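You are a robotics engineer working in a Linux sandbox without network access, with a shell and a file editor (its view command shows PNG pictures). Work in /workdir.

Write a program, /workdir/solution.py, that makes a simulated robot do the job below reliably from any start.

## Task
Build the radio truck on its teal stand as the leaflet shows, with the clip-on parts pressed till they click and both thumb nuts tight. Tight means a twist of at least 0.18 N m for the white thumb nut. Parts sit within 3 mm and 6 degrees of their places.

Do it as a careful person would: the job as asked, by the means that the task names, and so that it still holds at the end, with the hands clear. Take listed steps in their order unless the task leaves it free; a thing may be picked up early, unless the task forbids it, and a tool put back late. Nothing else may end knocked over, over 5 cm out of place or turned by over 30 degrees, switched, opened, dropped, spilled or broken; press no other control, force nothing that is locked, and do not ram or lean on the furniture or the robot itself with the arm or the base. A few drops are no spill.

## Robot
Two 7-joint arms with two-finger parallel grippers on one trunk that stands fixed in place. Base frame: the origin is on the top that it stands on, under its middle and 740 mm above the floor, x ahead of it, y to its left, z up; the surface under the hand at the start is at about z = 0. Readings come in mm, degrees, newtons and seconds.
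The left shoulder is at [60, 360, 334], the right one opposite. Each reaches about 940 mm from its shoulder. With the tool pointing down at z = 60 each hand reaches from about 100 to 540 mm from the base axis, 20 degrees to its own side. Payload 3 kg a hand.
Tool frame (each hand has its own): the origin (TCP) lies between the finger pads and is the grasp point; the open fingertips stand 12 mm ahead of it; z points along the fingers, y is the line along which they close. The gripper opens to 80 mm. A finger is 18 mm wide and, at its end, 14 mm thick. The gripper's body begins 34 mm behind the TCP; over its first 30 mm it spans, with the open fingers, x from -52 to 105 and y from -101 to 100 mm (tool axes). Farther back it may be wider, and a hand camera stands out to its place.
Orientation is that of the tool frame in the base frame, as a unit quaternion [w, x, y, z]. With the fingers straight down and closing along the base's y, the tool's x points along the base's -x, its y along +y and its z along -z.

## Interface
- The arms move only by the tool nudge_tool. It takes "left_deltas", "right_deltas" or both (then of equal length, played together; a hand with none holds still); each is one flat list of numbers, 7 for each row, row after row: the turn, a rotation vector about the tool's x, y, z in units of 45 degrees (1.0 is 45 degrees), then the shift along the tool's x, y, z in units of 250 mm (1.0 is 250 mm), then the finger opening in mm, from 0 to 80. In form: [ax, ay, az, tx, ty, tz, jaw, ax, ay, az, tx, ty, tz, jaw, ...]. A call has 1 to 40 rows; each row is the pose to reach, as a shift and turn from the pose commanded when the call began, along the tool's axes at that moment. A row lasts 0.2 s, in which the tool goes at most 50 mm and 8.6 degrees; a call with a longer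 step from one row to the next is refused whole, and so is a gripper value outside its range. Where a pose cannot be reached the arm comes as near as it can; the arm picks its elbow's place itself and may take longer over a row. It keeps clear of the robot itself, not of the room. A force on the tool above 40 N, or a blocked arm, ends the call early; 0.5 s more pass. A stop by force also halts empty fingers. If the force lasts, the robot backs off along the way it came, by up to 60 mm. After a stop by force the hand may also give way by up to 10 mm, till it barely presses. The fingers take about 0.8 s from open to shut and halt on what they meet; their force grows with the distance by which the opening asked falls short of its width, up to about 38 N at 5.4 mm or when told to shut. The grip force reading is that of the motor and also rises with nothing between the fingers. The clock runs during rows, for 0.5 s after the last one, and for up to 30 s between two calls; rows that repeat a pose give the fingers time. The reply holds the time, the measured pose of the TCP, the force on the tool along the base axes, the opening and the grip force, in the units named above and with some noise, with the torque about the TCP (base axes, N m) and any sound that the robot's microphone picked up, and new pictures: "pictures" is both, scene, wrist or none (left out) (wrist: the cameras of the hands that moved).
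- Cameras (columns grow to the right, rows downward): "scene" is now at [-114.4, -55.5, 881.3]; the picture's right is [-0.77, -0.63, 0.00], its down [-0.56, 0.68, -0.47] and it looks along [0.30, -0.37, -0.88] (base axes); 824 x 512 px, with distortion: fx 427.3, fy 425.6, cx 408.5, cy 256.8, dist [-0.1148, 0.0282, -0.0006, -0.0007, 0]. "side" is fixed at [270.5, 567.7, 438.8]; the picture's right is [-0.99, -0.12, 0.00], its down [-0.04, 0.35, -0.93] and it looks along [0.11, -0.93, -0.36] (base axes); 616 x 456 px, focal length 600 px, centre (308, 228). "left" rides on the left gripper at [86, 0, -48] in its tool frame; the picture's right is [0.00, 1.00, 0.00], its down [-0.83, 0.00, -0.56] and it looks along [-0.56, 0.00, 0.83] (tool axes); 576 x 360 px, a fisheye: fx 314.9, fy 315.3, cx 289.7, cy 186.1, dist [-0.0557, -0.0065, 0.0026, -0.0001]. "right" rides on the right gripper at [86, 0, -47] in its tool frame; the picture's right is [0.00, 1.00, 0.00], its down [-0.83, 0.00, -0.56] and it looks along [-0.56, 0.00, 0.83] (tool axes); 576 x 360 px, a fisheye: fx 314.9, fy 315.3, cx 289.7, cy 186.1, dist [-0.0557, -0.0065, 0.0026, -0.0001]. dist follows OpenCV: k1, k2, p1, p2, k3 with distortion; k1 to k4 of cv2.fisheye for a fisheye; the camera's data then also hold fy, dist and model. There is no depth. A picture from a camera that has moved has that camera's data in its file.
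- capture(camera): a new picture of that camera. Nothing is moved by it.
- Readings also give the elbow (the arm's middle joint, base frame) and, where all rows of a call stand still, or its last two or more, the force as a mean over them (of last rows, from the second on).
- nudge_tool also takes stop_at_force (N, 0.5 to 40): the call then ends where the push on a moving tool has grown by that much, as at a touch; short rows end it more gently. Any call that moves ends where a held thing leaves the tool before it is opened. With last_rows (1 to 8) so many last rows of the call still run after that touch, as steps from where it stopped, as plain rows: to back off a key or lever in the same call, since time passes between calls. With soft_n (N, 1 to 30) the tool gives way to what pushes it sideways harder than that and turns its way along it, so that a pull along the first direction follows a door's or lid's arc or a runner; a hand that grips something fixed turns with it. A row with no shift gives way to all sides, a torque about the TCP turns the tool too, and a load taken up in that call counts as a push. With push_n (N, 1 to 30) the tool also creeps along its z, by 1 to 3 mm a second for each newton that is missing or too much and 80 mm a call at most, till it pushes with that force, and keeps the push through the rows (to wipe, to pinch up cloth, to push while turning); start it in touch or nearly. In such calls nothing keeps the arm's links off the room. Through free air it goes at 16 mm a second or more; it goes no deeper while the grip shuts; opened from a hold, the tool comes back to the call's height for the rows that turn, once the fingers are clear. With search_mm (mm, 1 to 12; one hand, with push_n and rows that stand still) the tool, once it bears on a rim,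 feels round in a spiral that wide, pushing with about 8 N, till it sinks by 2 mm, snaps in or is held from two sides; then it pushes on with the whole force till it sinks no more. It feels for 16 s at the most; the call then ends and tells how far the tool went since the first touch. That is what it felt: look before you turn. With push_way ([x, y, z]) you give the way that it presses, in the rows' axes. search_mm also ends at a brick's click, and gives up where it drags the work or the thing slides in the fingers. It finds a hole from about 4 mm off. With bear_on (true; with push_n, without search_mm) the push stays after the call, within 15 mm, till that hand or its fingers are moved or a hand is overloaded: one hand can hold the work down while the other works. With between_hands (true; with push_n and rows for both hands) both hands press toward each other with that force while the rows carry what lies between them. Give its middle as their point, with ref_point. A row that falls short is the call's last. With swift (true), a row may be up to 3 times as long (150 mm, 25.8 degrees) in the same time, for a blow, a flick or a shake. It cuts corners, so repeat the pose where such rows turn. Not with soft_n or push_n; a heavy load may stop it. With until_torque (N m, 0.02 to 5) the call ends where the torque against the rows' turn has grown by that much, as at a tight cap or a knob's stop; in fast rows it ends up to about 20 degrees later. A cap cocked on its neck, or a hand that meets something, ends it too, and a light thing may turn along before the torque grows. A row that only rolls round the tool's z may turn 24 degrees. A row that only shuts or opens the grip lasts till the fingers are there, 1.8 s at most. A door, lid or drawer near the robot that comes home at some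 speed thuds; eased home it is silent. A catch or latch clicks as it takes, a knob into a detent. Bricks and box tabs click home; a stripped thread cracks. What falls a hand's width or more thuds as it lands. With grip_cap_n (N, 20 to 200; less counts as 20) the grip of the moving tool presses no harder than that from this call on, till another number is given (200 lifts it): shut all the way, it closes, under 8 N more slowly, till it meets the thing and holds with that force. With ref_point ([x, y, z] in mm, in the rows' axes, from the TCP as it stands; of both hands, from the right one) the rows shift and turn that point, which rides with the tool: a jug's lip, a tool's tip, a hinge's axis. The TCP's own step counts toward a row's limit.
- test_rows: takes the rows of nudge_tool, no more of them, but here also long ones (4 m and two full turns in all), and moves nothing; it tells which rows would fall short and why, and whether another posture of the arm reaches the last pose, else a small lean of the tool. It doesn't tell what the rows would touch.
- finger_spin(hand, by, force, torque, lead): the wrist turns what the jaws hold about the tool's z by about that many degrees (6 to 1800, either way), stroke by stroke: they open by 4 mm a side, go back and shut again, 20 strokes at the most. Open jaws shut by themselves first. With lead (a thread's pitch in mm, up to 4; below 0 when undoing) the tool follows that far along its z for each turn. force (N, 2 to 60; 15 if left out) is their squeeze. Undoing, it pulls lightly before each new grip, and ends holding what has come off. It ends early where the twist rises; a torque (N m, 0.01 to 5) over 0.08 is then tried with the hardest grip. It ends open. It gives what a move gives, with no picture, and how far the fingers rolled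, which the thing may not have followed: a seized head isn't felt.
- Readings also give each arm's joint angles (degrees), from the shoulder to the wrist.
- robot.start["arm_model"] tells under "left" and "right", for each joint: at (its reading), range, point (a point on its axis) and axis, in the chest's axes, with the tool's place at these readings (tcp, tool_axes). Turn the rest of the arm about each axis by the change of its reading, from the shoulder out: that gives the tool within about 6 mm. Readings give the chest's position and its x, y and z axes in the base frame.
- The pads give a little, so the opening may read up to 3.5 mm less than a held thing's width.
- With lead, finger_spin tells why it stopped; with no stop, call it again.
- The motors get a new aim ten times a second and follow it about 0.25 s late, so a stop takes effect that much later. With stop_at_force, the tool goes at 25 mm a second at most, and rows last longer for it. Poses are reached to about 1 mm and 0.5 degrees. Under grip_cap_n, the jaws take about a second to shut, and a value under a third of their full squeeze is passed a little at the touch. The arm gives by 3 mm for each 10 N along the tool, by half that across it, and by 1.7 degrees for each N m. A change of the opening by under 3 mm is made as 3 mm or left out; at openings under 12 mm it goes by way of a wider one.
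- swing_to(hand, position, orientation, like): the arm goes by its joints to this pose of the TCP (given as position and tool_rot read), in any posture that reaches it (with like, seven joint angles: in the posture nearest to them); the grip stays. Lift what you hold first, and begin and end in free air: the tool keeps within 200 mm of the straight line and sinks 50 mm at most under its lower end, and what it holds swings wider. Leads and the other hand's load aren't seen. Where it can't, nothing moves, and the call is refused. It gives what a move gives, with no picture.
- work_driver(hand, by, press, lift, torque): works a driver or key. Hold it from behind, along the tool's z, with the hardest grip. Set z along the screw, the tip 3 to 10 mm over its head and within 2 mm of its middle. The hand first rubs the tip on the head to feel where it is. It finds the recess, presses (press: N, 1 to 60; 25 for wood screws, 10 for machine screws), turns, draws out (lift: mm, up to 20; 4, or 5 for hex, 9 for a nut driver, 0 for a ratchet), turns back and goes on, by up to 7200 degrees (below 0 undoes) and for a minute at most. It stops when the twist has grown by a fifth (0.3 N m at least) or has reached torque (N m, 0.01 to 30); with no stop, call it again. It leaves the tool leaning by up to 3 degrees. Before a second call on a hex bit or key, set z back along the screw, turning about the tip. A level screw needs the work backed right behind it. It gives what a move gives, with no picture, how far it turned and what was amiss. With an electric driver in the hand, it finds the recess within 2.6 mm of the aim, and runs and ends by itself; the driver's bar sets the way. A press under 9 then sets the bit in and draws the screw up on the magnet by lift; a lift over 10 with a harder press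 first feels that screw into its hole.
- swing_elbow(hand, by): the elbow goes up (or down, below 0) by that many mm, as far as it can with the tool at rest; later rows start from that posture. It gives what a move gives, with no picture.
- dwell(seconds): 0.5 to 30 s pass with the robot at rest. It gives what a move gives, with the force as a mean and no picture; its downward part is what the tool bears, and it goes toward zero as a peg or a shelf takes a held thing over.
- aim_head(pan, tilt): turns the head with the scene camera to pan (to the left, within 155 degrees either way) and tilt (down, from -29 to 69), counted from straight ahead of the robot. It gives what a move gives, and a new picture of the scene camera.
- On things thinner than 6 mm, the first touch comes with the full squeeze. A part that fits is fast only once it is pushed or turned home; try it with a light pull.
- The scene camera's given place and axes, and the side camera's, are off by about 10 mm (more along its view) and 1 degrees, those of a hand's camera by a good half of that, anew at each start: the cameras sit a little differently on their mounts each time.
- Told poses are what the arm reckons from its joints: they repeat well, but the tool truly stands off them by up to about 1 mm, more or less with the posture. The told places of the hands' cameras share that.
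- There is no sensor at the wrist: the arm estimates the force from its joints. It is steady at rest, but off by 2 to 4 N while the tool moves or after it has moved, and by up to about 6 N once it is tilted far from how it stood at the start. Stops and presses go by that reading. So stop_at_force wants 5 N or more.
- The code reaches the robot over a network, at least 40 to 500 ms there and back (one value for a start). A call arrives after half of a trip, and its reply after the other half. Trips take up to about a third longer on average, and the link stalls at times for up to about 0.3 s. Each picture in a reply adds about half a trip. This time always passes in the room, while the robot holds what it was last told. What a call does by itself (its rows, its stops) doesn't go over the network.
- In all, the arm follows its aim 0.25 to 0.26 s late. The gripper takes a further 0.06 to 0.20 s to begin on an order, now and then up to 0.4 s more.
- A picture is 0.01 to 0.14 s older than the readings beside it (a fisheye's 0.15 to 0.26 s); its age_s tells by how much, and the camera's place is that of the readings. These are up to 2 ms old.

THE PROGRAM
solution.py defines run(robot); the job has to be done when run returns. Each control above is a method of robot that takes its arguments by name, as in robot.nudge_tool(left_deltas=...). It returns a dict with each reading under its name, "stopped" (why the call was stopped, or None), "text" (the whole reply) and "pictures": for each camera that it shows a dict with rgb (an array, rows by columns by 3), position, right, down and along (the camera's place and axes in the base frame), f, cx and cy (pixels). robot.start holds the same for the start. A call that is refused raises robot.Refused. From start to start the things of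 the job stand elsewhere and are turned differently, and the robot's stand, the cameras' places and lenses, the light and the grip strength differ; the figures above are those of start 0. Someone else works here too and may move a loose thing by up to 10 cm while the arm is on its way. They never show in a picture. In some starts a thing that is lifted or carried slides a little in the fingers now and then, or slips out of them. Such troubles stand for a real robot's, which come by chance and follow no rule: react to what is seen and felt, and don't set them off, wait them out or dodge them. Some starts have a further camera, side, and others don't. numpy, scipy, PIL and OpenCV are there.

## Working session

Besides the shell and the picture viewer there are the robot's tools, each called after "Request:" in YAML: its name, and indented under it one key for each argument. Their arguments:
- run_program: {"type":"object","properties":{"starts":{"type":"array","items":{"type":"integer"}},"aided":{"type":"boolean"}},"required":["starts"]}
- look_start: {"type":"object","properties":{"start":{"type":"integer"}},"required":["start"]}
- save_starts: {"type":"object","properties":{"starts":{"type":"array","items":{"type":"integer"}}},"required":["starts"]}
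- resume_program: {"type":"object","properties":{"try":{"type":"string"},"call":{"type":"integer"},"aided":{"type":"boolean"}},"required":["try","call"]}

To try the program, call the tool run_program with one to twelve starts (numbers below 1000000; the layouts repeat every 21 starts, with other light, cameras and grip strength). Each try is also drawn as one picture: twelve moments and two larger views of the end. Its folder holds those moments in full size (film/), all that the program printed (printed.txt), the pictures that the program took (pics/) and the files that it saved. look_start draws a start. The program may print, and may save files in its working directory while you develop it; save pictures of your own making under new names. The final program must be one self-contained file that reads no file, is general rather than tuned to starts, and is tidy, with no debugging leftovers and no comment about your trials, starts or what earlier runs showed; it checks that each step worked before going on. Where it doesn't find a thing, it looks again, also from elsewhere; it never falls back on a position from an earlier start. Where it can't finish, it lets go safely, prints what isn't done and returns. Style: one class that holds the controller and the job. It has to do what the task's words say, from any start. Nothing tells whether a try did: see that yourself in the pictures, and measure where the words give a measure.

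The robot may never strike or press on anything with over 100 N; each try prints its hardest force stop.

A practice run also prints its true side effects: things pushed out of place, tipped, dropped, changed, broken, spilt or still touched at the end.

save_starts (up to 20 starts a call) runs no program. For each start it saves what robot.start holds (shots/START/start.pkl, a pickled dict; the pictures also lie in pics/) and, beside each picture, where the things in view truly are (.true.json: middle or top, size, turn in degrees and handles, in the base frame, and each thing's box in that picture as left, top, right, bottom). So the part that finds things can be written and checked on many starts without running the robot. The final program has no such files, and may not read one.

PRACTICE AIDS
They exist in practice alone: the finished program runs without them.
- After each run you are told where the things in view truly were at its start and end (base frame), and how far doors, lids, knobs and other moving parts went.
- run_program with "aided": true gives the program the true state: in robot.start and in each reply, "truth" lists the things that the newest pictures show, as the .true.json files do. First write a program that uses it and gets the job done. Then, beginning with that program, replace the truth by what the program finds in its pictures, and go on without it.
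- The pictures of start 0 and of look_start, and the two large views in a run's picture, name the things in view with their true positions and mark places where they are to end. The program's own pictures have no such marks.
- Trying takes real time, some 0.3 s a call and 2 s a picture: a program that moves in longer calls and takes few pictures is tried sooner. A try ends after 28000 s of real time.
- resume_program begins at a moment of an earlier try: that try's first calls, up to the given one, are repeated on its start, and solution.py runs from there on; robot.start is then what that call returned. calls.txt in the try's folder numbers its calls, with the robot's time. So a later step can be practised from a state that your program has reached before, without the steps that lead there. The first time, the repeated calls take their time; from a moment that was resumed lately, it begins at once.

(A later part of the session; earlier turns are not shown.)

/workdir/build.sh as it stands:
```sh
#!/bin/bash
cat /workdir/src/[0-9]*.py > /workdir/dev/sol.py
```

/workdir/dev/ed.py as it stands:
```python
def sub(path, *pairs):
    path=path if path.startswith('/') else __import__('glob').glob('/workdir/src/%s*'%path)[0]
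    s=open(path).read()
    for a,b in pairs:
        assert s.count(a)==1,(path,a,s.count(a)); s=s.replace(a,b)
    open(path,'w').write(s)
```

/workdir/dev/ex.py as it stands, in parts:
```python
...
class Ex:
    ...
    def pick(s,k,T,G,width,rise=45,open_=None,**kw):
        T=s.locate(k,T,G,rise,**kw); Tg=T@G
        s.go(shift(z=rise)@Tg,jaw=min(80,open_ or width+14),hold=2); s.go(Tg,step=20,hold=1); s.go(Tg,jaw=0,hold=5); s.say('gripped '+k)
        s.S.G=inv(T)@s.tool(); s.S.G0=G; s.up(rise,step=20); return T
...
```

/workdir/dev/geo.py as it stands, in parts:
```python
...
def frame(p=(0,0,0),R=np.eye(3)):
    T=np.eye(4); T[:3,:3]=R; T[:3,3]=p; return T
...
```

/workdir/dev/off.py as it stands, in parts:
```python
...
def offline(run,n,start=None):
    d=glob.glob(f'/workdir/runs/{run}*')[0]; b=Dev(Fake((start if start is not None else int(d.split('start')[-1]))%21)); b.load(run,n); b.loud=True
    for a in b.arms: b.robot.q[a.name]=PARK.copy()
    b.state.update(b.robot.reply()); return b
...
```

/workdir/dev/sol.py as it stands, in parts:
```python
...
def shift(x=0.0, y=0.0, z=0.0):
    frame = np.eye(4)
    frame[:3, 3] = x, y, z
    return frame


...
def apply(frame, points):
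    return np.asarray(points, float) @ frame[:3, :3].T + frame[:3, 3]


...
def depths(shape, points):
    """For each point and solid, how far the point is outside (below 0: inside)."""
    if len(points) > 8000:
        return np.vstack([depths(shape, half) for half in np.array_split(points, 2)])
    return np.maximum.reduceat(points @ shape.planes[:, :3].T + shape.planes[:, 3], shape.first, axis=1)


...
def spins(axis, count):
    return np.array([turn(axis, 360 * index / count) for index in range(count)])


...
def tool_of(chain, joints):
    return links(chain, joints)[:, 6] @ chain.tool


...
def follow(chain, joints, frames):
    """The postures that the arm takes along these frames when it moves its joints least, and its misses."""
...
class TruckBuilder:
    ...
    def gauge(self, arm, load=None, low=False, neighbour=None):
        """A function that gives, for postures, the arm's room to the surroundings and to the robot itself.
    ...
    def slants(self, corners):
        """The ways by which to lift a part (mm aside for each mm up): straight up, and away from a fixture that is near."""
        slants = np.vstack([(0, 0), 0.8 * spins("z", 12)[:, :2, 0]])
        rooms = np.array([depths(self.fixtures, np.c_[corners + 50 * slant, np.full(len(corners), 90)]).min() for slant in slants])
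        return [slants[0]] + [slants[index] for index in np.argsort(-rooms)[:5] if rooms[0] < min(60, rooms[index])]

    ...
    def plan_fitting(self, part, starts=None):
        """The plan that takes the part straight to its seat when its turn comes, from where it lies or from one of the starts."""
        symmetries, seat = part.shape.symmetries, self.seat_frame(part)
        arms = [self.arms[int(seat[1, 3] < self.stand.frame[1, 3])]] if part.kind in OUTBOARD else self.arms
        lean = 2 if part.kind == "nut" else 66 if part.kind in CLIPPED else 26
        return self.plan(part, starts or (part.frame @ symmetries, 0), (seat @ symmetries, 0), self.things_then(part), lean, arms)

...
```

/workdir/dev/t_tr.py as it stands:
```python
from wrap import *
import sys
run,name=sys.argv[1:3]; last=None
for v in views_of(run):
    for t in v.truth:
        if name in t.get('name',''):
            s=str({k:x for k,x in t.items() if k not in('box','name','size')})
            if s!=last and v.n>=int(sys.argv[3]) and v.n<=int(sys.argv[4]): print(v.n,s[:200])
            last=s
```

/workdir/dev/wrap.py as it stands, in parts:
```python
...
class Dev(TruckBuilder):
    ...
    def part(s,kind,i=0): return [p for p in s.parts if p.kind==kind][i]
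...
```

View /workdir/m1.png

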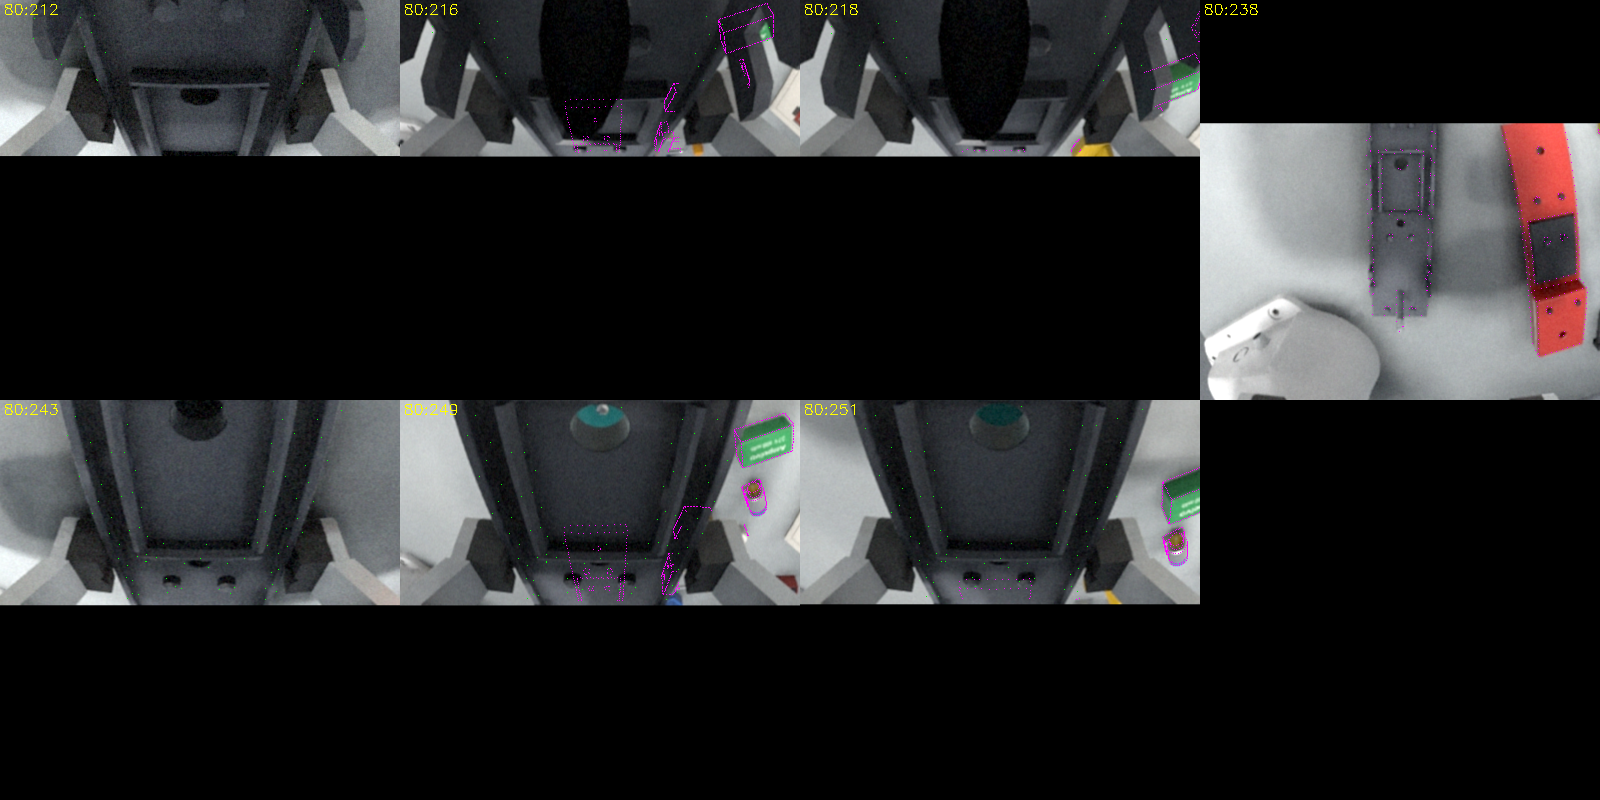

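```bash
cd /workdir; cat src/60_plan.py; sed -n '/def mount_solids/,/^def backdrop/p' src/*.py; sed -n '/def arm_balls/,/^def ball_centres/p' src/*.py; sed -n '/^def imprint/,/^def [a-su-z]/p' src/*.py
```

```text
    # ------------------------------------------------------------ planning a move

    def approach(self, arm, frames, costs, load=None, neighbour=PARK, slant=np.zeros(2)):
        """The best way down to one of the tool frames: its index, cost, lowest posture and hovering posture; or None."""
        low, high = self.gauge(arm, None, True, neighbour), self.gauge(arm, load, False, neighbour)
        distances = norm((frames[:, :3, 3] - 207 * frames[:, :3, 2])[:, :2] - arm.chain.points[0, :2], axis=1)
        for failed, frame in self.failures:
            alike = (norm(frames[:, :3, 3] - frame[:3, 3], axis=1) < 25) & ((frames * frame)[:, :3, :3].sum((1, 2)) > 2.8)
            costs = costs + 2 * alike * (failed is arm)
        chosen = np.flatnonzero(np.isfinite(costs) & (distances < 850))
        chosen = chosen[np.argsort(costs[chosen] + strain(distances[chosen]))[:24]]
        if len(chosen) == 0:
            return None
        joints, extra = self.postures(arm, frames[chosen], low)
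        extra += costs[chosen, None]
        for goal, style in np.argwhere(np.isfinite(extra))[np.argsort(extra[np.isfinite(extra)])[:8]]:
            way = [shift(*rise * slant, rise) @ frames[chosen[goal]] for rise in range(15, 250, 15)]
            line, miss = follow(arm.chain, joints[goal, style], way)
            fine, (room, robot) = np.cumprod((miss < 0.5) & (np.minimum(*low(line)) > 6)), high(line)
            hovers = np.flatnonzero(fine * (room > 12) * (robot > min(5, robot[0] - 2)) * (np.arange(len(line)) > 2))
            if len(hovers):
                hover = line[hovers[(np.minimum(robot, 25) - np.arange(len(line)))[hovers].argmax()]]
                return Record(index=chosen[goal], goal=frames[chosen[goal]], cost=extra[goal, style], slant=slant,
                              posture=joints[goal, style], hover=hover)
        return None

    def slants(self, corners):
        """The ways by which to lift a part (mm aside for each mm up): straight up, and away from a fixture that is near."""
        slants = np.vstack([(0, 0), 0.8 * spins("z", 12)[:, :2, 0]])
        rooms = np.array([depths(self.fixtures, np.c_[corners + 50 * slant, np.full(len(corners), 90)]).min() for slant in slants])
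        return [slants[0]] + [slants[index] for index in np.argsort(-rooms)[:5] if rooms[0] < min(60, rooms[index])]

    def plan(self, part, starts, targets, things, lean=STEEPEST, arms=None):
        """The cheapest way for an arm to take the part from one of the starts to one of the targets, or None.

        starts and targets are each frames and their costs; at the target the tool leans by at most lean."""
        holds, best = self.holds[part.kind], None
        bounds = holds.costs + least_costs(holds, *starts, STEEPEST) + least_costs(holds, *targets, lean)
        if np.isinf(bounds.min()):
            return None
        middles = [(frames @ np.r_[part.shape.middle, 1])[:, :2] for frames in (starts[0], targets[0])]
        spans = [np.vstack([each - part.shape.radius, each + part.shape.radius]) for each in middles]
        there = make_relief(things, self.fixtures, spans[1])
        for slant in self.slants(apply(starts[0][0], part.shape.corners)[:, :2]):
            around = make_relief(things + [(part.shape, starts[0][0])] * bool(slant.any()), self.fixtures, spans[0], slant)
            for bearing in dict.fromkeys(holds.bearings[np.argsort(bounds)[:np.isfinite(bounds).sum()]]):
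                group = np.flatnonzero((holds.bearings == bearing) & np.isfinite(bounds))
                if best and bounds[group].min() > best.cost - 0.4:
                    break
                taking, gaps = room_costs(around, starts[0][:, None] @ holds.frames[group], holds.widths[group], TAKING)
                taking += np.reshape(starts[1], (-1, 1))
                possible = np.isfinite(taking.min(0))
                group, taking, gaps = group[possible], taking[:, possible], gaps[:, possible]
                leaving, slacks = room_costs(there, targets[0][:, None] @ holds.frames[group], holds.widths[group], LEAVING, lean)
                leaving += np.reshape(targets[1], (-1, 1))
                costs = holds.costs[group] + taking.min(0) + leaving.min(0)
                chosen = next((i for i in np.argsort(costs) if np.isfinite(costs[i]) and hold_fits(holds, group[i])), None)
                for arm in arms or self.arms if chosen is not None and not (best and costs[chosen] > best.cost - 0.2) else ():
                    index, hold = group[chosen], holds.frames[group[chosen]]
                    pick = self.approach(arm, starts[0] @ hold, taking[:, chosen], (part.shape, inv(hold)), slant=slant)
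                    place = pick and self.approach(arm, targets[0] @ hold, leaving[:, chosen], (part.shape, inv(hold)))
                    if place and not (best and holds.costs[index] + pick.cost + place.cost > best.cost):
                        best = Record(arm=arm, cost=holds.costs[index] + pick.cost + place.cost, pick=pick, place=place,
                                      start=starts[0][pick.index], target=targets[0][place.index], hold=hold,
                                      width=holds.widths[index], gap=gaps[pick.index, chosen], slack=slacks[place.index, chosen])
            if best:
                break
        return best

    def seat_frame(self, part):
        carrier = part.carrier
        return (carrier.frame if carrier.state == "fitted" else self.seat_frame(carrier)) @ part.seat

    def things_then(self, part):
        """What else will stand about when the part's turn comes."""
        waiting = [each for each in self.parts[:part.step] if each.state != "fitted"]
        return self.things(part, *waiting) + [(each.shape, self.seat_frame(each)) for each in waiting]

    def plan_fitting(self, part, starts=None):
        """The plan that takes the part straight to its seat when its turn comes, from where it lies or from one of the starts."""
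        symmetries, seat = part.shape.symmetries, self.seat_frame(part)
        arms = [self.arms[int(seat[1, 3] < self.stand.frame[1, 3])]] if part.kind in OUTBOARD else self.arms
        lean = 2 if part.kind == "nut" else 66 if part.kind in CLIPPED else 26
        return self.plan(part, starts or (part.frame @ symmetries, 0), (seat @ symmetries, 0), self.things_then(part), lean, arms)

    def spot_costs(self, part, spots, turns):
        """For each spot of the table and each of the part's frames about it, how hemmed in it would lie there, and its room."""
        things = self.things(part) + [(each.shape, self.seat_frame(each)) for each in self.parts if each.state != "fitted"]
        relief = make_relief(things, self.fixtures, spots)
        low, tall = (cv2.distanceTransform((relief.heights < height).astype(np.uint8), cv2.DIST_L2, 3) for height in (2, 44))
        points = thinned_points(part.shape.skin, 8) @ turns[:, :3, :3].transpose(0, 2, 1) + turns[:, None, :3, 3]
        cells = (spots[:, None, None] + points[..., :2] - relief.low).astype(int)
        room = low[cells[..., 0], cells[..., 1]].min(2)
        costs = np.maximum(0, 1 - tall[tuple((spots - relief.low).astype(int).T)] / 125) + norm(spots - part.frame[:2, 3], axis=1) / 1500
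        return costs[:, None] + 2 * np.maximum(0, 1 - room / (70 if points[..., 2].max() > 44 else 35)) ** 2, room

    def free_spots(self, part, pose, shunned=None):
        """Frames at which the part could rest in this pose on the best free spots of the table, and their costs."""
        (x, y), turns = self.stand.frame[:2, 3], spins("z", 12) @ pose
        spots = np.mgrid[130:x + 170:15, max(self.wall + 80, y - 480):self.border - 30:15].reshape(2, -1).T
        costs, room = self.spot_costs(part, spots, turns)
        costs[room < 10] = np.inf
        if shunned:
            high = apply(pose, part.shape.corners)[:, 2].max() > 44
            costs[cdist(spots, apply(shunned.frame, shunned.shape.corners)[:, :2]).min(1) < (130 if high else 65)] = np.inf
        left, right = (strain(norm(spots - arm.chain.points[0, :2], axis=1)) for arm in self.arms)
        free, chosen = costs.min(1), []
        for strains in [left + right, left, left + right, right] * 3:
            if np.isfinite(free.min()):
                chosen.append((free + 2 * strains).argmin())
                free[norm(spots - spots[chosen[-1]], axis=1) < 60] = np.inf
        pairs = [(spot, yaw) for spot in chosen for yaw in range(12) if costs[spot, yaw] < costs[spot].min() + 1]
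        return (np.reshape([shift(*spots[spot]) @ turns[yaw] for spot, yaw in pairs], (-1, 4, 4)),
                np.array([costs[pair] for pair in pairs]))

    def plan_setting(self, part, starts, frames, costs, things):
        """The plan that sets the part down at one of the frames; one that is being turned over may be let go leaning,
        and if it has to turn very far also a finger's width above the table."""
        turns = leans(part.shape, starts[0], frames[0])
        turns, rises = zip(*[(each, 0) for each in turns] + [(turns[-1], 14)] * int(starts[0][0, 2, :3] @ frames[0, 2, :3] < -0.5))
        targets = np.concatenate([frames @ each for each in turns])
        targets[:, 2, 3] = np.repeat(rises, len(frames)) - (targets[:, 2, :3] @ part.shape.corners.T).min(1)
        extra = [apart(each, np.eye(4))[1] / 15 + rise / 4 for each, rise in zip(turns, rises)]
        plan = self.plan(part, starts, (targets, np.add.outer(extra, costs).ravel()), things)
        if plan:
            plan.rest = frames[plan.place.index % len(frames)]
        return plan

    def plan_shift(self, part, shunned=None):
        """A plan that puts the part on a free spot, turned if need be, from where its way is easier; or None.

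        Its "after" is the cost of the move that would follow: to its seat, or else to a handier pose.
        Without such a prospect a part is moved only if it is in the way, or has not just been put where it lies."""
        here, things = (part.frame @ part.shape.symmetries, 0), self.things(part)
        poses = [template.pose for template in part.shape.templates]
        now = max(range(len(poses)), key=lambda index: (here[0][:, 2, :3] @ poses[index][2, :3]).max())
        quarters = [index for index, pose in enumerate(poses)
                    if poses[now][2, 2] < -0.3 and abs(pose[2, 2]) < 0.3 and rests_firmly(part.shape, pose)]
        spots = {index: self.free_spots(part, poses[index], shunned) for index in {now, 0, *quarters}}

        def onward(starts, goal):
            if goal is None:
                return self.plan_fitting(part, starts)
            return self.plan_setting(part, starts, spots[goal][0][::2], spots[goal][1][::2] + 2, self.things_then(part))

        routes = [(now, None)] * (part.kind in UNSTEADY) + [(0, None), (now, None)]
        routes += [(index, goal) for index in [now] * (now != 0) + quarters for goal in (None, 0)] + [(now, index) for index in quarters]
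        found = []
        for index, goal in dict.fromkeys(routes):
            frames, costs = spots[index]
            for _ in range(4 if len(spots[goal or 0][0]) else 0):
                after = len(frames) and index == now and onward((frames, costs), goal)
                chosen = [after.pick.index] if after else np.arange(len(frames) * (index != now))
                plan = len(chosen) and self.plan_setting(part, here, frames[chosen], costs[chosen], things)
                if not (plan or after):
                    break
                after = after or onward((plan.rest[None], 0), goal)
                if plan and after:
                    plan.after = after.cost - costs[chosen[0]] * (index == now)
                    found.append((plan.cost + plan.after + 3 * (goal is not None), plan))
                    break
                rest = norm(frames[:, :2, 3] - (plan.rest if plan else frames[chosen[0]])[:2, 3], axis=1) > 40
                frames, costs = frames[rest], costs[rest]
            if found and found[-1][1].cost < 5:
                break
        if found:
            return min(found, key=lambda pair: pair[0])[1]
        plan = (shunned or part.views) and len(spots[now][0]) and self.plan_setting(part, here, *spots[now], things)
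        if plan:
            plan.after = 20
        return plan or None

    def blocker(self, part):
        """A loose part that leaves the hand too little room at this one, or None."""
        tree, gaps = cKDTree(apply(part.frame, part.shape.skin)[:, :2]), []
        others = [each for each in self.parts if each.state == "loose" and each is not part]
        for each in others:
            points = apply(each.frame, each.shape.skin)
            gaps.append((tree.query(points[:, :2])[0] / np.where(points[:, 2] > 42, 130, 45)).min())
        near, found = [others[index] for index in np.argsort(gaps) if gaps[index] < 1], None
        for each in near:
            each.state = "ignored"
            if self.plan_fitting(part) or self.plan_shift(part):
                found = each
                break
        for each in near:
            each.state = "loose"
        return found

    def fingerholds(self, part):
        """Ways to get some purchase on a part, the surest first: by pinching it anyhow, or by resting fingertips on it."""
        skin, centre = apply(part.frame, part.shape.skin), apply(part.frame, part.shape.centre)
        relief = make_relief(self.things(), self.fixtures, skin[:, :2])
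        for frames, widths, levels in loose_holds(skin, centre, part.shape.radius):
            costs, gaps = room_costs(relief, shift(z=3 * (levels is TOUCHING)) @ frames, widths, levels, skew=1)
            order = np.argsort(costs * self.dice.uniform(0.3, 1, len(costs)))[:min(240, np.isfinite(costs).sum())]
            for batch, arm in [(order[index:index + 24], arm) for index in range(0, len(order), 24) for arm in self.by_reach(centre)]:
                plan = self.approach(arm, frames[batch], costs[batch])
                if plan and plan.cost < 6 and self.route(arm, plan.hover, self.gauge(arm, neighbour=PARK)):
                    plan.arm, plan.opening, plan.pinches = arm, (widths + 2 * gaps)[batch[plan.index]], levels is TAKING
                    yield plan

    def plan_drag(self, part):
        """How a hand can draw a part that it can't pick up along the table to where it has more room; or None."""
        skin, centre = apply(part.frame, part.shape.skin), apply(part.frame, part.shape.centre) * [1, 1, 0]
        steps = spins("z", 24)[:, None, :3, 0] * np.arange(0, 153, 8)[:, None]
        frames, swept = np.array([[shift(*step) for step in line] for line in steps]), steps[:, :, None] + thinned_points(skin, 5)
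        tree = cKDTree(np.vstack([apply(frame, shape.skin) for shape, frame in self.things(part)]))
        gaps = np.minimum(tree.query(swept)[0], depths(self.fixtures, swept.reshape(-1, 3)).min(1).reshape(swept.shape[:3])).min(2)
        spots = (centre + steps)[..., :2].reshape(-1, 2)
        costs = self.spot_costs(part, spots, (shift(*-centre) @ part.frame)[None])[0].reshape(gaps.shape)
        relief, found = make_relief(self.things(part), self.fixtures, spots), []
        for plan in islice(self.fingerholds(part), 12):
            free = np.isfinite(room_costs(relief, frames @ plan.goal, plan.opening, TOUCHING, skew=1)[0]) & (gaps > min(gaps[0, 0] - 1, 5))
            measure = self.gauge(plan.arm, None, True, PARK)
            for line, fine in zip(frames, free):
                joints, miss = follow(plan.arm.chain, plan.posture, line @ plan.goal)
                fine &= (miss < 0.5) & (np.minimum(*measure(joints)) > 6)
            free[:, 0] = True
            gains = (costs[0, 0] - costs) * np.cumprod(free, 1)
            plan.step = frames.reshape(-1, 4, 4)[gains.argmax()]
            found += [(plan.cost / 4 - gains.max(), plan)] * bool(gains.max() > 0.08)
            if len(found) == 4:
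                break
        return min(found, key=lambda pair: pair[0])[1] if found else None

    def truck_distance(self, part):
        """How far the part lies from the outline of the finished truck."""
        points = abs(apply(inv(self.stand.frame) @ part.frame, part.shape.skin)[:, :2]) - [128, 54]
        return norm(np.maximum(points, 0), axis=1).min()
def mount_solids():
    """The fixed parts of the robot: the feet of the arms, and the head's mast with its clamp."""
    solids = [peg(5, 0, 0, 54, 47, ""), peg(5, 0, 54, 86, 43, ""), box(-80, 74, -26, 26, 86, 108, ""),
              rod((-22, 0, 108), (-170, 0, 860), 38, ""), peg(-140, 0, 820, 980, 90, "")]
    for s in BOTH:
        heel = [(x, s * 360 + t * y, z) for t in BOTH for x, y, top in ((62, 96, 12), (-95, 72, 12), (60, 64, 140), (-95, 52, 80))
                for z in (0, top)]
        solids += [peg(60, s * 360, 0, 155, 68, ""), peg(60, s * 360, 140, 290, 62, ""), (np.array(heel, float), "")]
    return solids


def barred_solids(radius):
    """The space round the arms' feet into which the robot does not let its hands go."""
    rings = [(0, -19), (28, -5), (60, 0), (125, 0), (175, -13), (215, -54)]
    return [(np.vstack([peg(60, s * 360, z, z + 1, radius + less, "")[0] for z, less in rings]), "barred") for s in BOTH]


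def backdrop_solids(feet, back):
def arm_balls(chain):
    """Balls that cover the arm in the model's posture: link, centre and radius."""
    _, shoulder, upper, elbow, _, wrist, flange = chain.points
    fore = chain.axes[4] * np.sign(chain.axes[4] @ (wrist - elbow))
    side, up = chain.axes[5] * chain.axes[0, 2], -chain.tool[:3, 2]
    knuckle = flange + 107 * up
    balls = [(0, shoulder + s * 68 * chain.axes[1], 62) for s in BOTH]
    balls += [(1, shoulder + share * (upper - shoulder), 62) for share in (0.3, 0.6)] + [(2, upper, 62)]
    balls += [(2, elbow + s * 62 * chain.axes[3], 60) for s in BOTH]
    balls += [(3, wrist - back * fore, 62) for back in (370, 300, 235)]
    balls += [(4, wrist - back * fore + out * side, radius)
              for back, out, radius in ((175, 30, 52), (135, 78, 42), (68, 80, 42), (0, 80, 50))]
    balls += [(5, wrist + 15 * side, 58), (5, knuckle + 38 * up, 50), (5, knuckle - 15 * up, 54)]
    hand = [(0, 0, -155, 50), (0, 0, -118, 50), (92, 0, -64, 27), (55, 0, -80, 18), (-40, 0, -62, 24)]
    hand += [(0, y, z, radius) for y in (-80, -40, 0, 40, 80) for z, radius in ((-54, 25), (-80, 31))]
    hand += [(0, y, -10, 24) for y in (-42, -14, 14, 42)]
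    balls += [(6, apply(chain.tool, ball[:3]), ball[3]) for ball in hand]
    link, centre, radius = map(np.array, zip(*balls))
    return Record(link=link, centre=centre, radius=radius.astype(float))


def ball_centres(chain, balls, joints):
def imprint(view, shape, frame, others):
    """The edges that the picture shows on a held shape past the others, as points and directions in the tool's frame."""
    field, eye = field_of(view.image, 0), view.frame[:3, 3]
    pixels = np.argwhere(norm(field, axis=2) > 0.7)[::2, ::-1]
    pixels = pixels[in_picture(view, pixels, 4)]
    enter, leave = cast(shape, apply(inv(frame), eye), rays(view, pixels) @ frame[:3, :3])
    depth = np.where(enter < leave + 4, enter, np.inf).min(1)
    pixels, depth = pixels[np.isfinite(depth)], depth[np.isfinite(depth), None]
    angles = np.arctan2(*field[pixels[:, 1], pixels[:, 0]].T[::-1]) / 2
    points, further = (eye + depth * rays(view, pixels + step * np.c_[-np.sin(angles), np.cos(angles)]) for step in (0, 1))
    keep = np.flatnonzero(~np.any([hidden(*blocker, points, eye) for blocker in view.blockers + others], 0))
    keep = keep[::len(keep) // 300 + 1]
    return apply(inv(view.tool), points[keep]), unit(further - points)[keep] @ view.tool[:3, :3]


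def best_slide(view, marks, leeway, middle, angles, step, count, blur):
```

```bash
cd /workdir/dev; cat off.py; cat > t_lift.py <<'E'
from off import *
b=offline('071_start80',227); p=b.part('chassis'); print(p.frame[:3,3],p.state)
sk=apply(p.frame,p.shape.skin); 
print('r min',norm(sk[:,:2]-[60,-360],axis=1).min())
for s in b.slants(apply(p.frame,p.shape.corners)[:,:2]):
    print(s.round(2),[round(depths(b.mounts,sk+r*np.r_[s,1]).min()) for r in range(0,200,15)])
pl=b.plan_fitting(p); print(pl.arm.name,pl.cost,pl.pick.slant,tool_of(pl.arm.chain,pl.pick.hover)[0][:3,3],pl.pick.goal[:3,3])
m=b.gauge(pl.arm,(p.shape,inv(pl.hold)),False,PARK); way=[shift(z=r)@pl.pick.goal for r in range(0,250,15)]
line,miss=follow(pl.arm.chain,pl.pick.posture,way); print(np.round(m(line)))
E
../py t_lift.py | cut -c1-200 | head -20; sed -n '/^def best_slide/,/^def [a-su-z]/p' ../src/*.py | head -60
```

```text
from wrap import *
from fake import Fake
def offline(run,n,start=None):
    d=glob.glob(f'/workdir/runs/{run}*')[0]; b=Dev(Fake((start if start is not None else int(d.split('start')[-1]))%21)); b.load(run,n); b.loud=True
    for a in b.arms: b.robot.q[a.name]=PARK.copy()
    b.state.update(b.robot.reply()); return b
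def why(b,part,targets,around=None,there=None,lean=180,tag=''):
    h=b.holds[part.kind]; starts=part.frame@part.shape.symmetries; picks,places=starts[:,None]@h.frames,targets[:40,None]@h.frames
    ex=np.where(-places[...,2,2]<np.cos(np.radians(lean)),np.inf,0)
    bd=h.costs+least_costs(h,starts,0,75)+least_costs(h,targets,0,min(lean,75)); g=np.flatnonzero(np.isfinite(bd))
    sp=lambda F:np.vstack([F[:,:2,3]-part.shape.radius-30,F[:,:2,3]+part.shape.radius+30])
    A=make_relief(b.things(part) if around is None else around,b.fixtures,sp(starts)); B=make_relief(b.things(part) if there is None else there,b.fixtures,sp(targets))
    g=np.random.default_rng(0).permutation(g)[:max(60,2400//len(picks))]
    t,_=room_costs(A,picks[:,g],h.widths[g],TAKING); l,_=room_costs(B,places[:,g],h.widths[g],LEAVING); f=np.array([hold_fits(h,i) for i in g])
    ft,fl=np.isfinite(t).any(0)&f,np.isfinite(l).any(0)&f; s=''
    for a in b.arms:
        s+=' %s pick %d place %d'%(a.name,sum(b.approach(a,picks[:,g[i]],t[:,i],(part.shape,inv(h.frames[g[i]])),PARK) is not None for i in np.flatnonzero(ft)[:20]),sum(b.approach(a,places[:,g[i]],l[:,i],(part.shape,inv(h.frames[g[i]])),PARK) is not None for i in np.flatnonzero(fl)[:20]))
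    print(tag,part.kind,part.frame[:3,3].round(),'n',len(g),'take',ft.sum(),'leave',fl.sum(),'all',(ft&fl).sum(),s,flush=True)
[ 200.03 -204.87   -0.23] loose
r min 96.16680076809858
[0. 0.] [11, 4, 0, -3, -4, -4, -4, -4, -4, -1, 3, 6, 10, 21]
[0.69 0.4 ] [11, 15, 23, 33, 44, 56, 68, 80, 92, 104, 118, 134, 149, 164]
[0.4  0.69] [11, 13, 21, 30, 40, 51, 62, 74, 85, 97, 112, 127, 142, 148]
[0.8 0. ] [11, 14, 21, 29, 39, 50, 62, 74, 85, 97, 112, 127, 142, 157]
[0.  0.8] [11, 10, 14, 19, 28, 37, 46, 56, 67, 78, 89, 88, 85, 87]
[ 0.69 -0.4 ] [11, 10, 13, 19, 27, 36, 45, 56, 66, 77, 91, 104, 118, 133]
left 1.0249182150863654 [0. 0.] [ 194.61 -224.1   208.8 ] [ 194.61 -224.1    13.8 ]
[[-102.  -87.  -72.  -57.  -42.  -27.  -12.    3.   18.   33.   48.   63.   78.   93.  108.  123.  138.]
 [   9.    3.   -1.   -4.   -5.   -5.   -5.   -5.   -5.   -2.    2.    5.    9.   13.    8.    5.    4.]]
def best_slide(view, marks, leeway, middle, angles, step, count, blur):
    """Of the slides and turns between the pads round the middle one, the likeliest for these marks, and how well it fits.

    A thing slides down most readily; other ways count for nothing from the leeway on."""
    slides = middle[:3, 3] + step * np.mgrid[-count:count + 1, :1, -count:count + 1].reshape(3, -1).T
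    moves = slides @ view.tool[:3, :3].T
    doubts = norm(moves[:, :2], axis=1) / leeway + np.maximum(moves[:, 2] / leeway, -moves[:, 2] / 50)
    found = []
    for angle in untwist(middle)[4] + angles:
        frame = view.tool @ turn("y", angle)
        scores = edge_support(view, apply(frame, marks[0]), marks[1] @ frame[:3, :3].T, blur, moves).mean(1)
        scores *= np.maximum(1 - doubts - abs(angle) / (4 * leeway), 0)
        found.append((shift(*slides[scores.argmax()]) @ turn("y", angle), scores.max()))
    return max(found, key=lambda each: each[1])


def track(view, marks, leeway, others):
    """How a held thing with this imprint has slid in the tool's frame, if the picture plainly shows it past the others."""
    points, eye = apply(view.tool, marks[0]), view.frame[:3, 3]
    if len(points) < 20 or any(hidden(*other, points - drop, eye).mean() > 0.1 for other in others for drop in (0, [0, 0, 6])):
        return np.eye(4)
    still = best_slide(view, marks, 30, np.eye(4), np.arange(-1, 1.1, 0.5), 0.25, 2, 0)[1]
    rough = best_slide(view, marks, leeway, np.eye(4), np.arange(-24, 25, 3), 1, 11, 1.5)[0]
    slide, score = best_slide(view, marks, leeway, rough, np.arange(-3, 3.1, 0.75), 0.3, 4, 0)
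    return slide if score > max(0.25, still + 0.12) else np.eye(4)


def teal_blob(rgb):
    """The pixels of the largest teal patch."""
    hue, colourful, bright = cv2.split(cv2.cvtColor(np.ascontiguousarray(rgb), cv2.COLOR_RGB2HSV))
    mask = ((abs(hue.astype(int) - 90) < 12) & (colourful > 85) & (bright > 20)).astype(np.uint8)
    count, labels, stats, _ = cv2.connectedComponentsWithStats(cv2.morphologyEx(mask, cv2.MORPH_OPEN, np.ones((3, 3))))
    return np.argwhere(labels == 1 + stats[1:, 4].argmax())[:, ::-1] if count > 1 else np.zeros((0, 2))


def head_ray(picture, pixel):
```

```bash
cd /workdir/dev; cat > /tmp/e.py <<'E'
import sys; sys.path.insert(0,'/workdir/dev')
from ed import sub
sub('60_', ('''    def slants(self, corners):
        """The ways by which to lift a part (mm aside for each mm up): straight up, and away from a fixture that is near."""
        slants = np.vstack([(0, 0), 0.8 * spins("z", 12)[:, :2, 0]])
        rooms = np.array([depths(self.fixtures, np.c_[corners + 50 * slant, np.full(len(corners), 90)]).min() for slant in slants])
        return [slants[0]] + [slants[index] for index in np.argsort(-rooms)[:5] if rooms[0] < min(60, rooms[index])]
''','''    def slants(self, outline):
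        """The ways by which to lift a part (mm aside for each mm up): straight up, and away from a fixture that is near.

        Straight up comes last where the fixture overhangs the part."""
        slants = np.vstack([(0, 0), 0.8 * spins("z", 12)[:, :2, 0]])
        rooms = np.array([depths(self.fixtures, np.c_[outline + 50 * slant, np.full(len(outline), 90)]).min() for slant in slants])
        aside = [slants[index] for index in np.argsort(-rooms)[:5] if rooms[0] < min(60, rooms[index])]
        return aside + [slants[0]] if rooms[0] < 0 else [slants[0]] + aside
'''),('self.slants(apply(starts[0][0], part.shape.corners)[:, :2])','self.slants(apply(starts[0][0], part.shape.skin[::3])[:, :2])'))
E
../py /tmp/e.py; ../build.sh; sed -i 's/p.shape.corners/p.shape.skin[::3]/' t_lift.py; ../py t_lift.py | cut -c1-200 | head -9; awk '$1>=458 && $1<=476' ../runs/071_start43/log.txt | cut -c1-200;  ../py t_tr.py 071_start43 "bull" 0 480 | cut -c1-200 | head; S=300 C=5 ../py multi.py 071_start43:463,465,468,471,475:bull_bar:60 | cut -c1-200 | head
```

```text
[ 200.03 -204.87   -0.23] loose
r min 96.16680076809858
[0.69 0.4 ] [11, 15, 23, 33, 44, 56, 68, 80, 92, 104, 118, 134, 149, 164]
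[0.4  0.69] [11, 13, 21, 30, 40, 51, 62, 74, 85, 97, 112, 127, 142, 148]
[0.8 0. ] [11, 14, 21, 29, 39, 50, 62, 74, 85, 97, 112, 127, 142, 157]
[0.  0.8] [11, 10, 14, 19, 28, 37, 46, 56, 67, 78, 89, 88, 85, 87]
[ 0.69 -0.4 ] [11, 10, 13, 19, 27, 36, 45, 56, 66, 77, 91, 104, 118, 133]
[0. 0.] [11, 4, 0, -3, -4, -4, -4, -4, -4, -1, 3, 6, 10, 21]
left 1.2709744588636405 [0.4  0.69] [ 242.61 -140.96  133.8 ] [ 194.61 -224.1    13.8 ]
458 -- bull bar 1 634s
458 == bull bar right 2.70 [16 0 6 0 56 0] 8.00 4.00 [33 56]
463 place bull bar 0.92 [-0.0 3.7 11.0 0.9 0.0 0.0] 1
463 replan [11.59 0.85]
463 -- bull bar 2 642s
463 == bull bar right 3.05 [18 0 7 0 56 0] 8.00 4.00 [33 56]
465 place bull bar 0.85 [0.1 -5.2 35.5 179.4 0.0 0.0] 2
465 replan [21.79 179.41]
465 -- bull bar 3 649s
465 shift bull bar right 1.10 2.64 [126.16 126.56]
468 place bull bar 0.53 [-0.1 -1.5 43.6 178.3 0.0 0.1] 1
468 replan [28.30 178.27]
468 == bull bar right 2.73 [18 0 7 0 56 0] 8.00 4.00 [33 56]
471 place bull bar 0.93 [0.1 -0.6 8.5 2.4 0.0 -0.0] 2
471 replan [8.49 2.40]
471 -- bull bar 4 665s
471 == bull bar right 3.22 [16 0 5 0 64 0] 8.00 4.00 [25 64]
473 place bull bar 0.60 [-1.0 1.8 -0.8 0.0 0.0 0.0] 3
475 place bull bar 0.46 [0.1 -0.9 -0.1 -0.2 -0.1 0.0] 4
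7 {'centre': [434.0, -66.0, 13.0], 'yaw': -112.0, 'tilt': 90, 'foot_top_z': [0.0, 25.0]}
114 {'centre': [434.0, -67.0, 14.0], 'yaw': 70.0, 'tilt': 90, 'foot_top_z': [1.0, 26.0]}
118 {'centre': [431.0, -174.0, 134.0], 'yaw': -86.0, 'tilt': 90, 'foot_top_z': [121.0, 147.0]}
125 {'centre': [431.0, -174.0, 13.0], 'yaw': -29.0, 'tilt': 90, 'foot_top_z': [0.0, 25.0]}
478 {'centre': [431.0, -174.0, 13.0], 'yaw': 18.0, 'tilt': 90, 'foot_top_z': [0.0, 25.0]}
```

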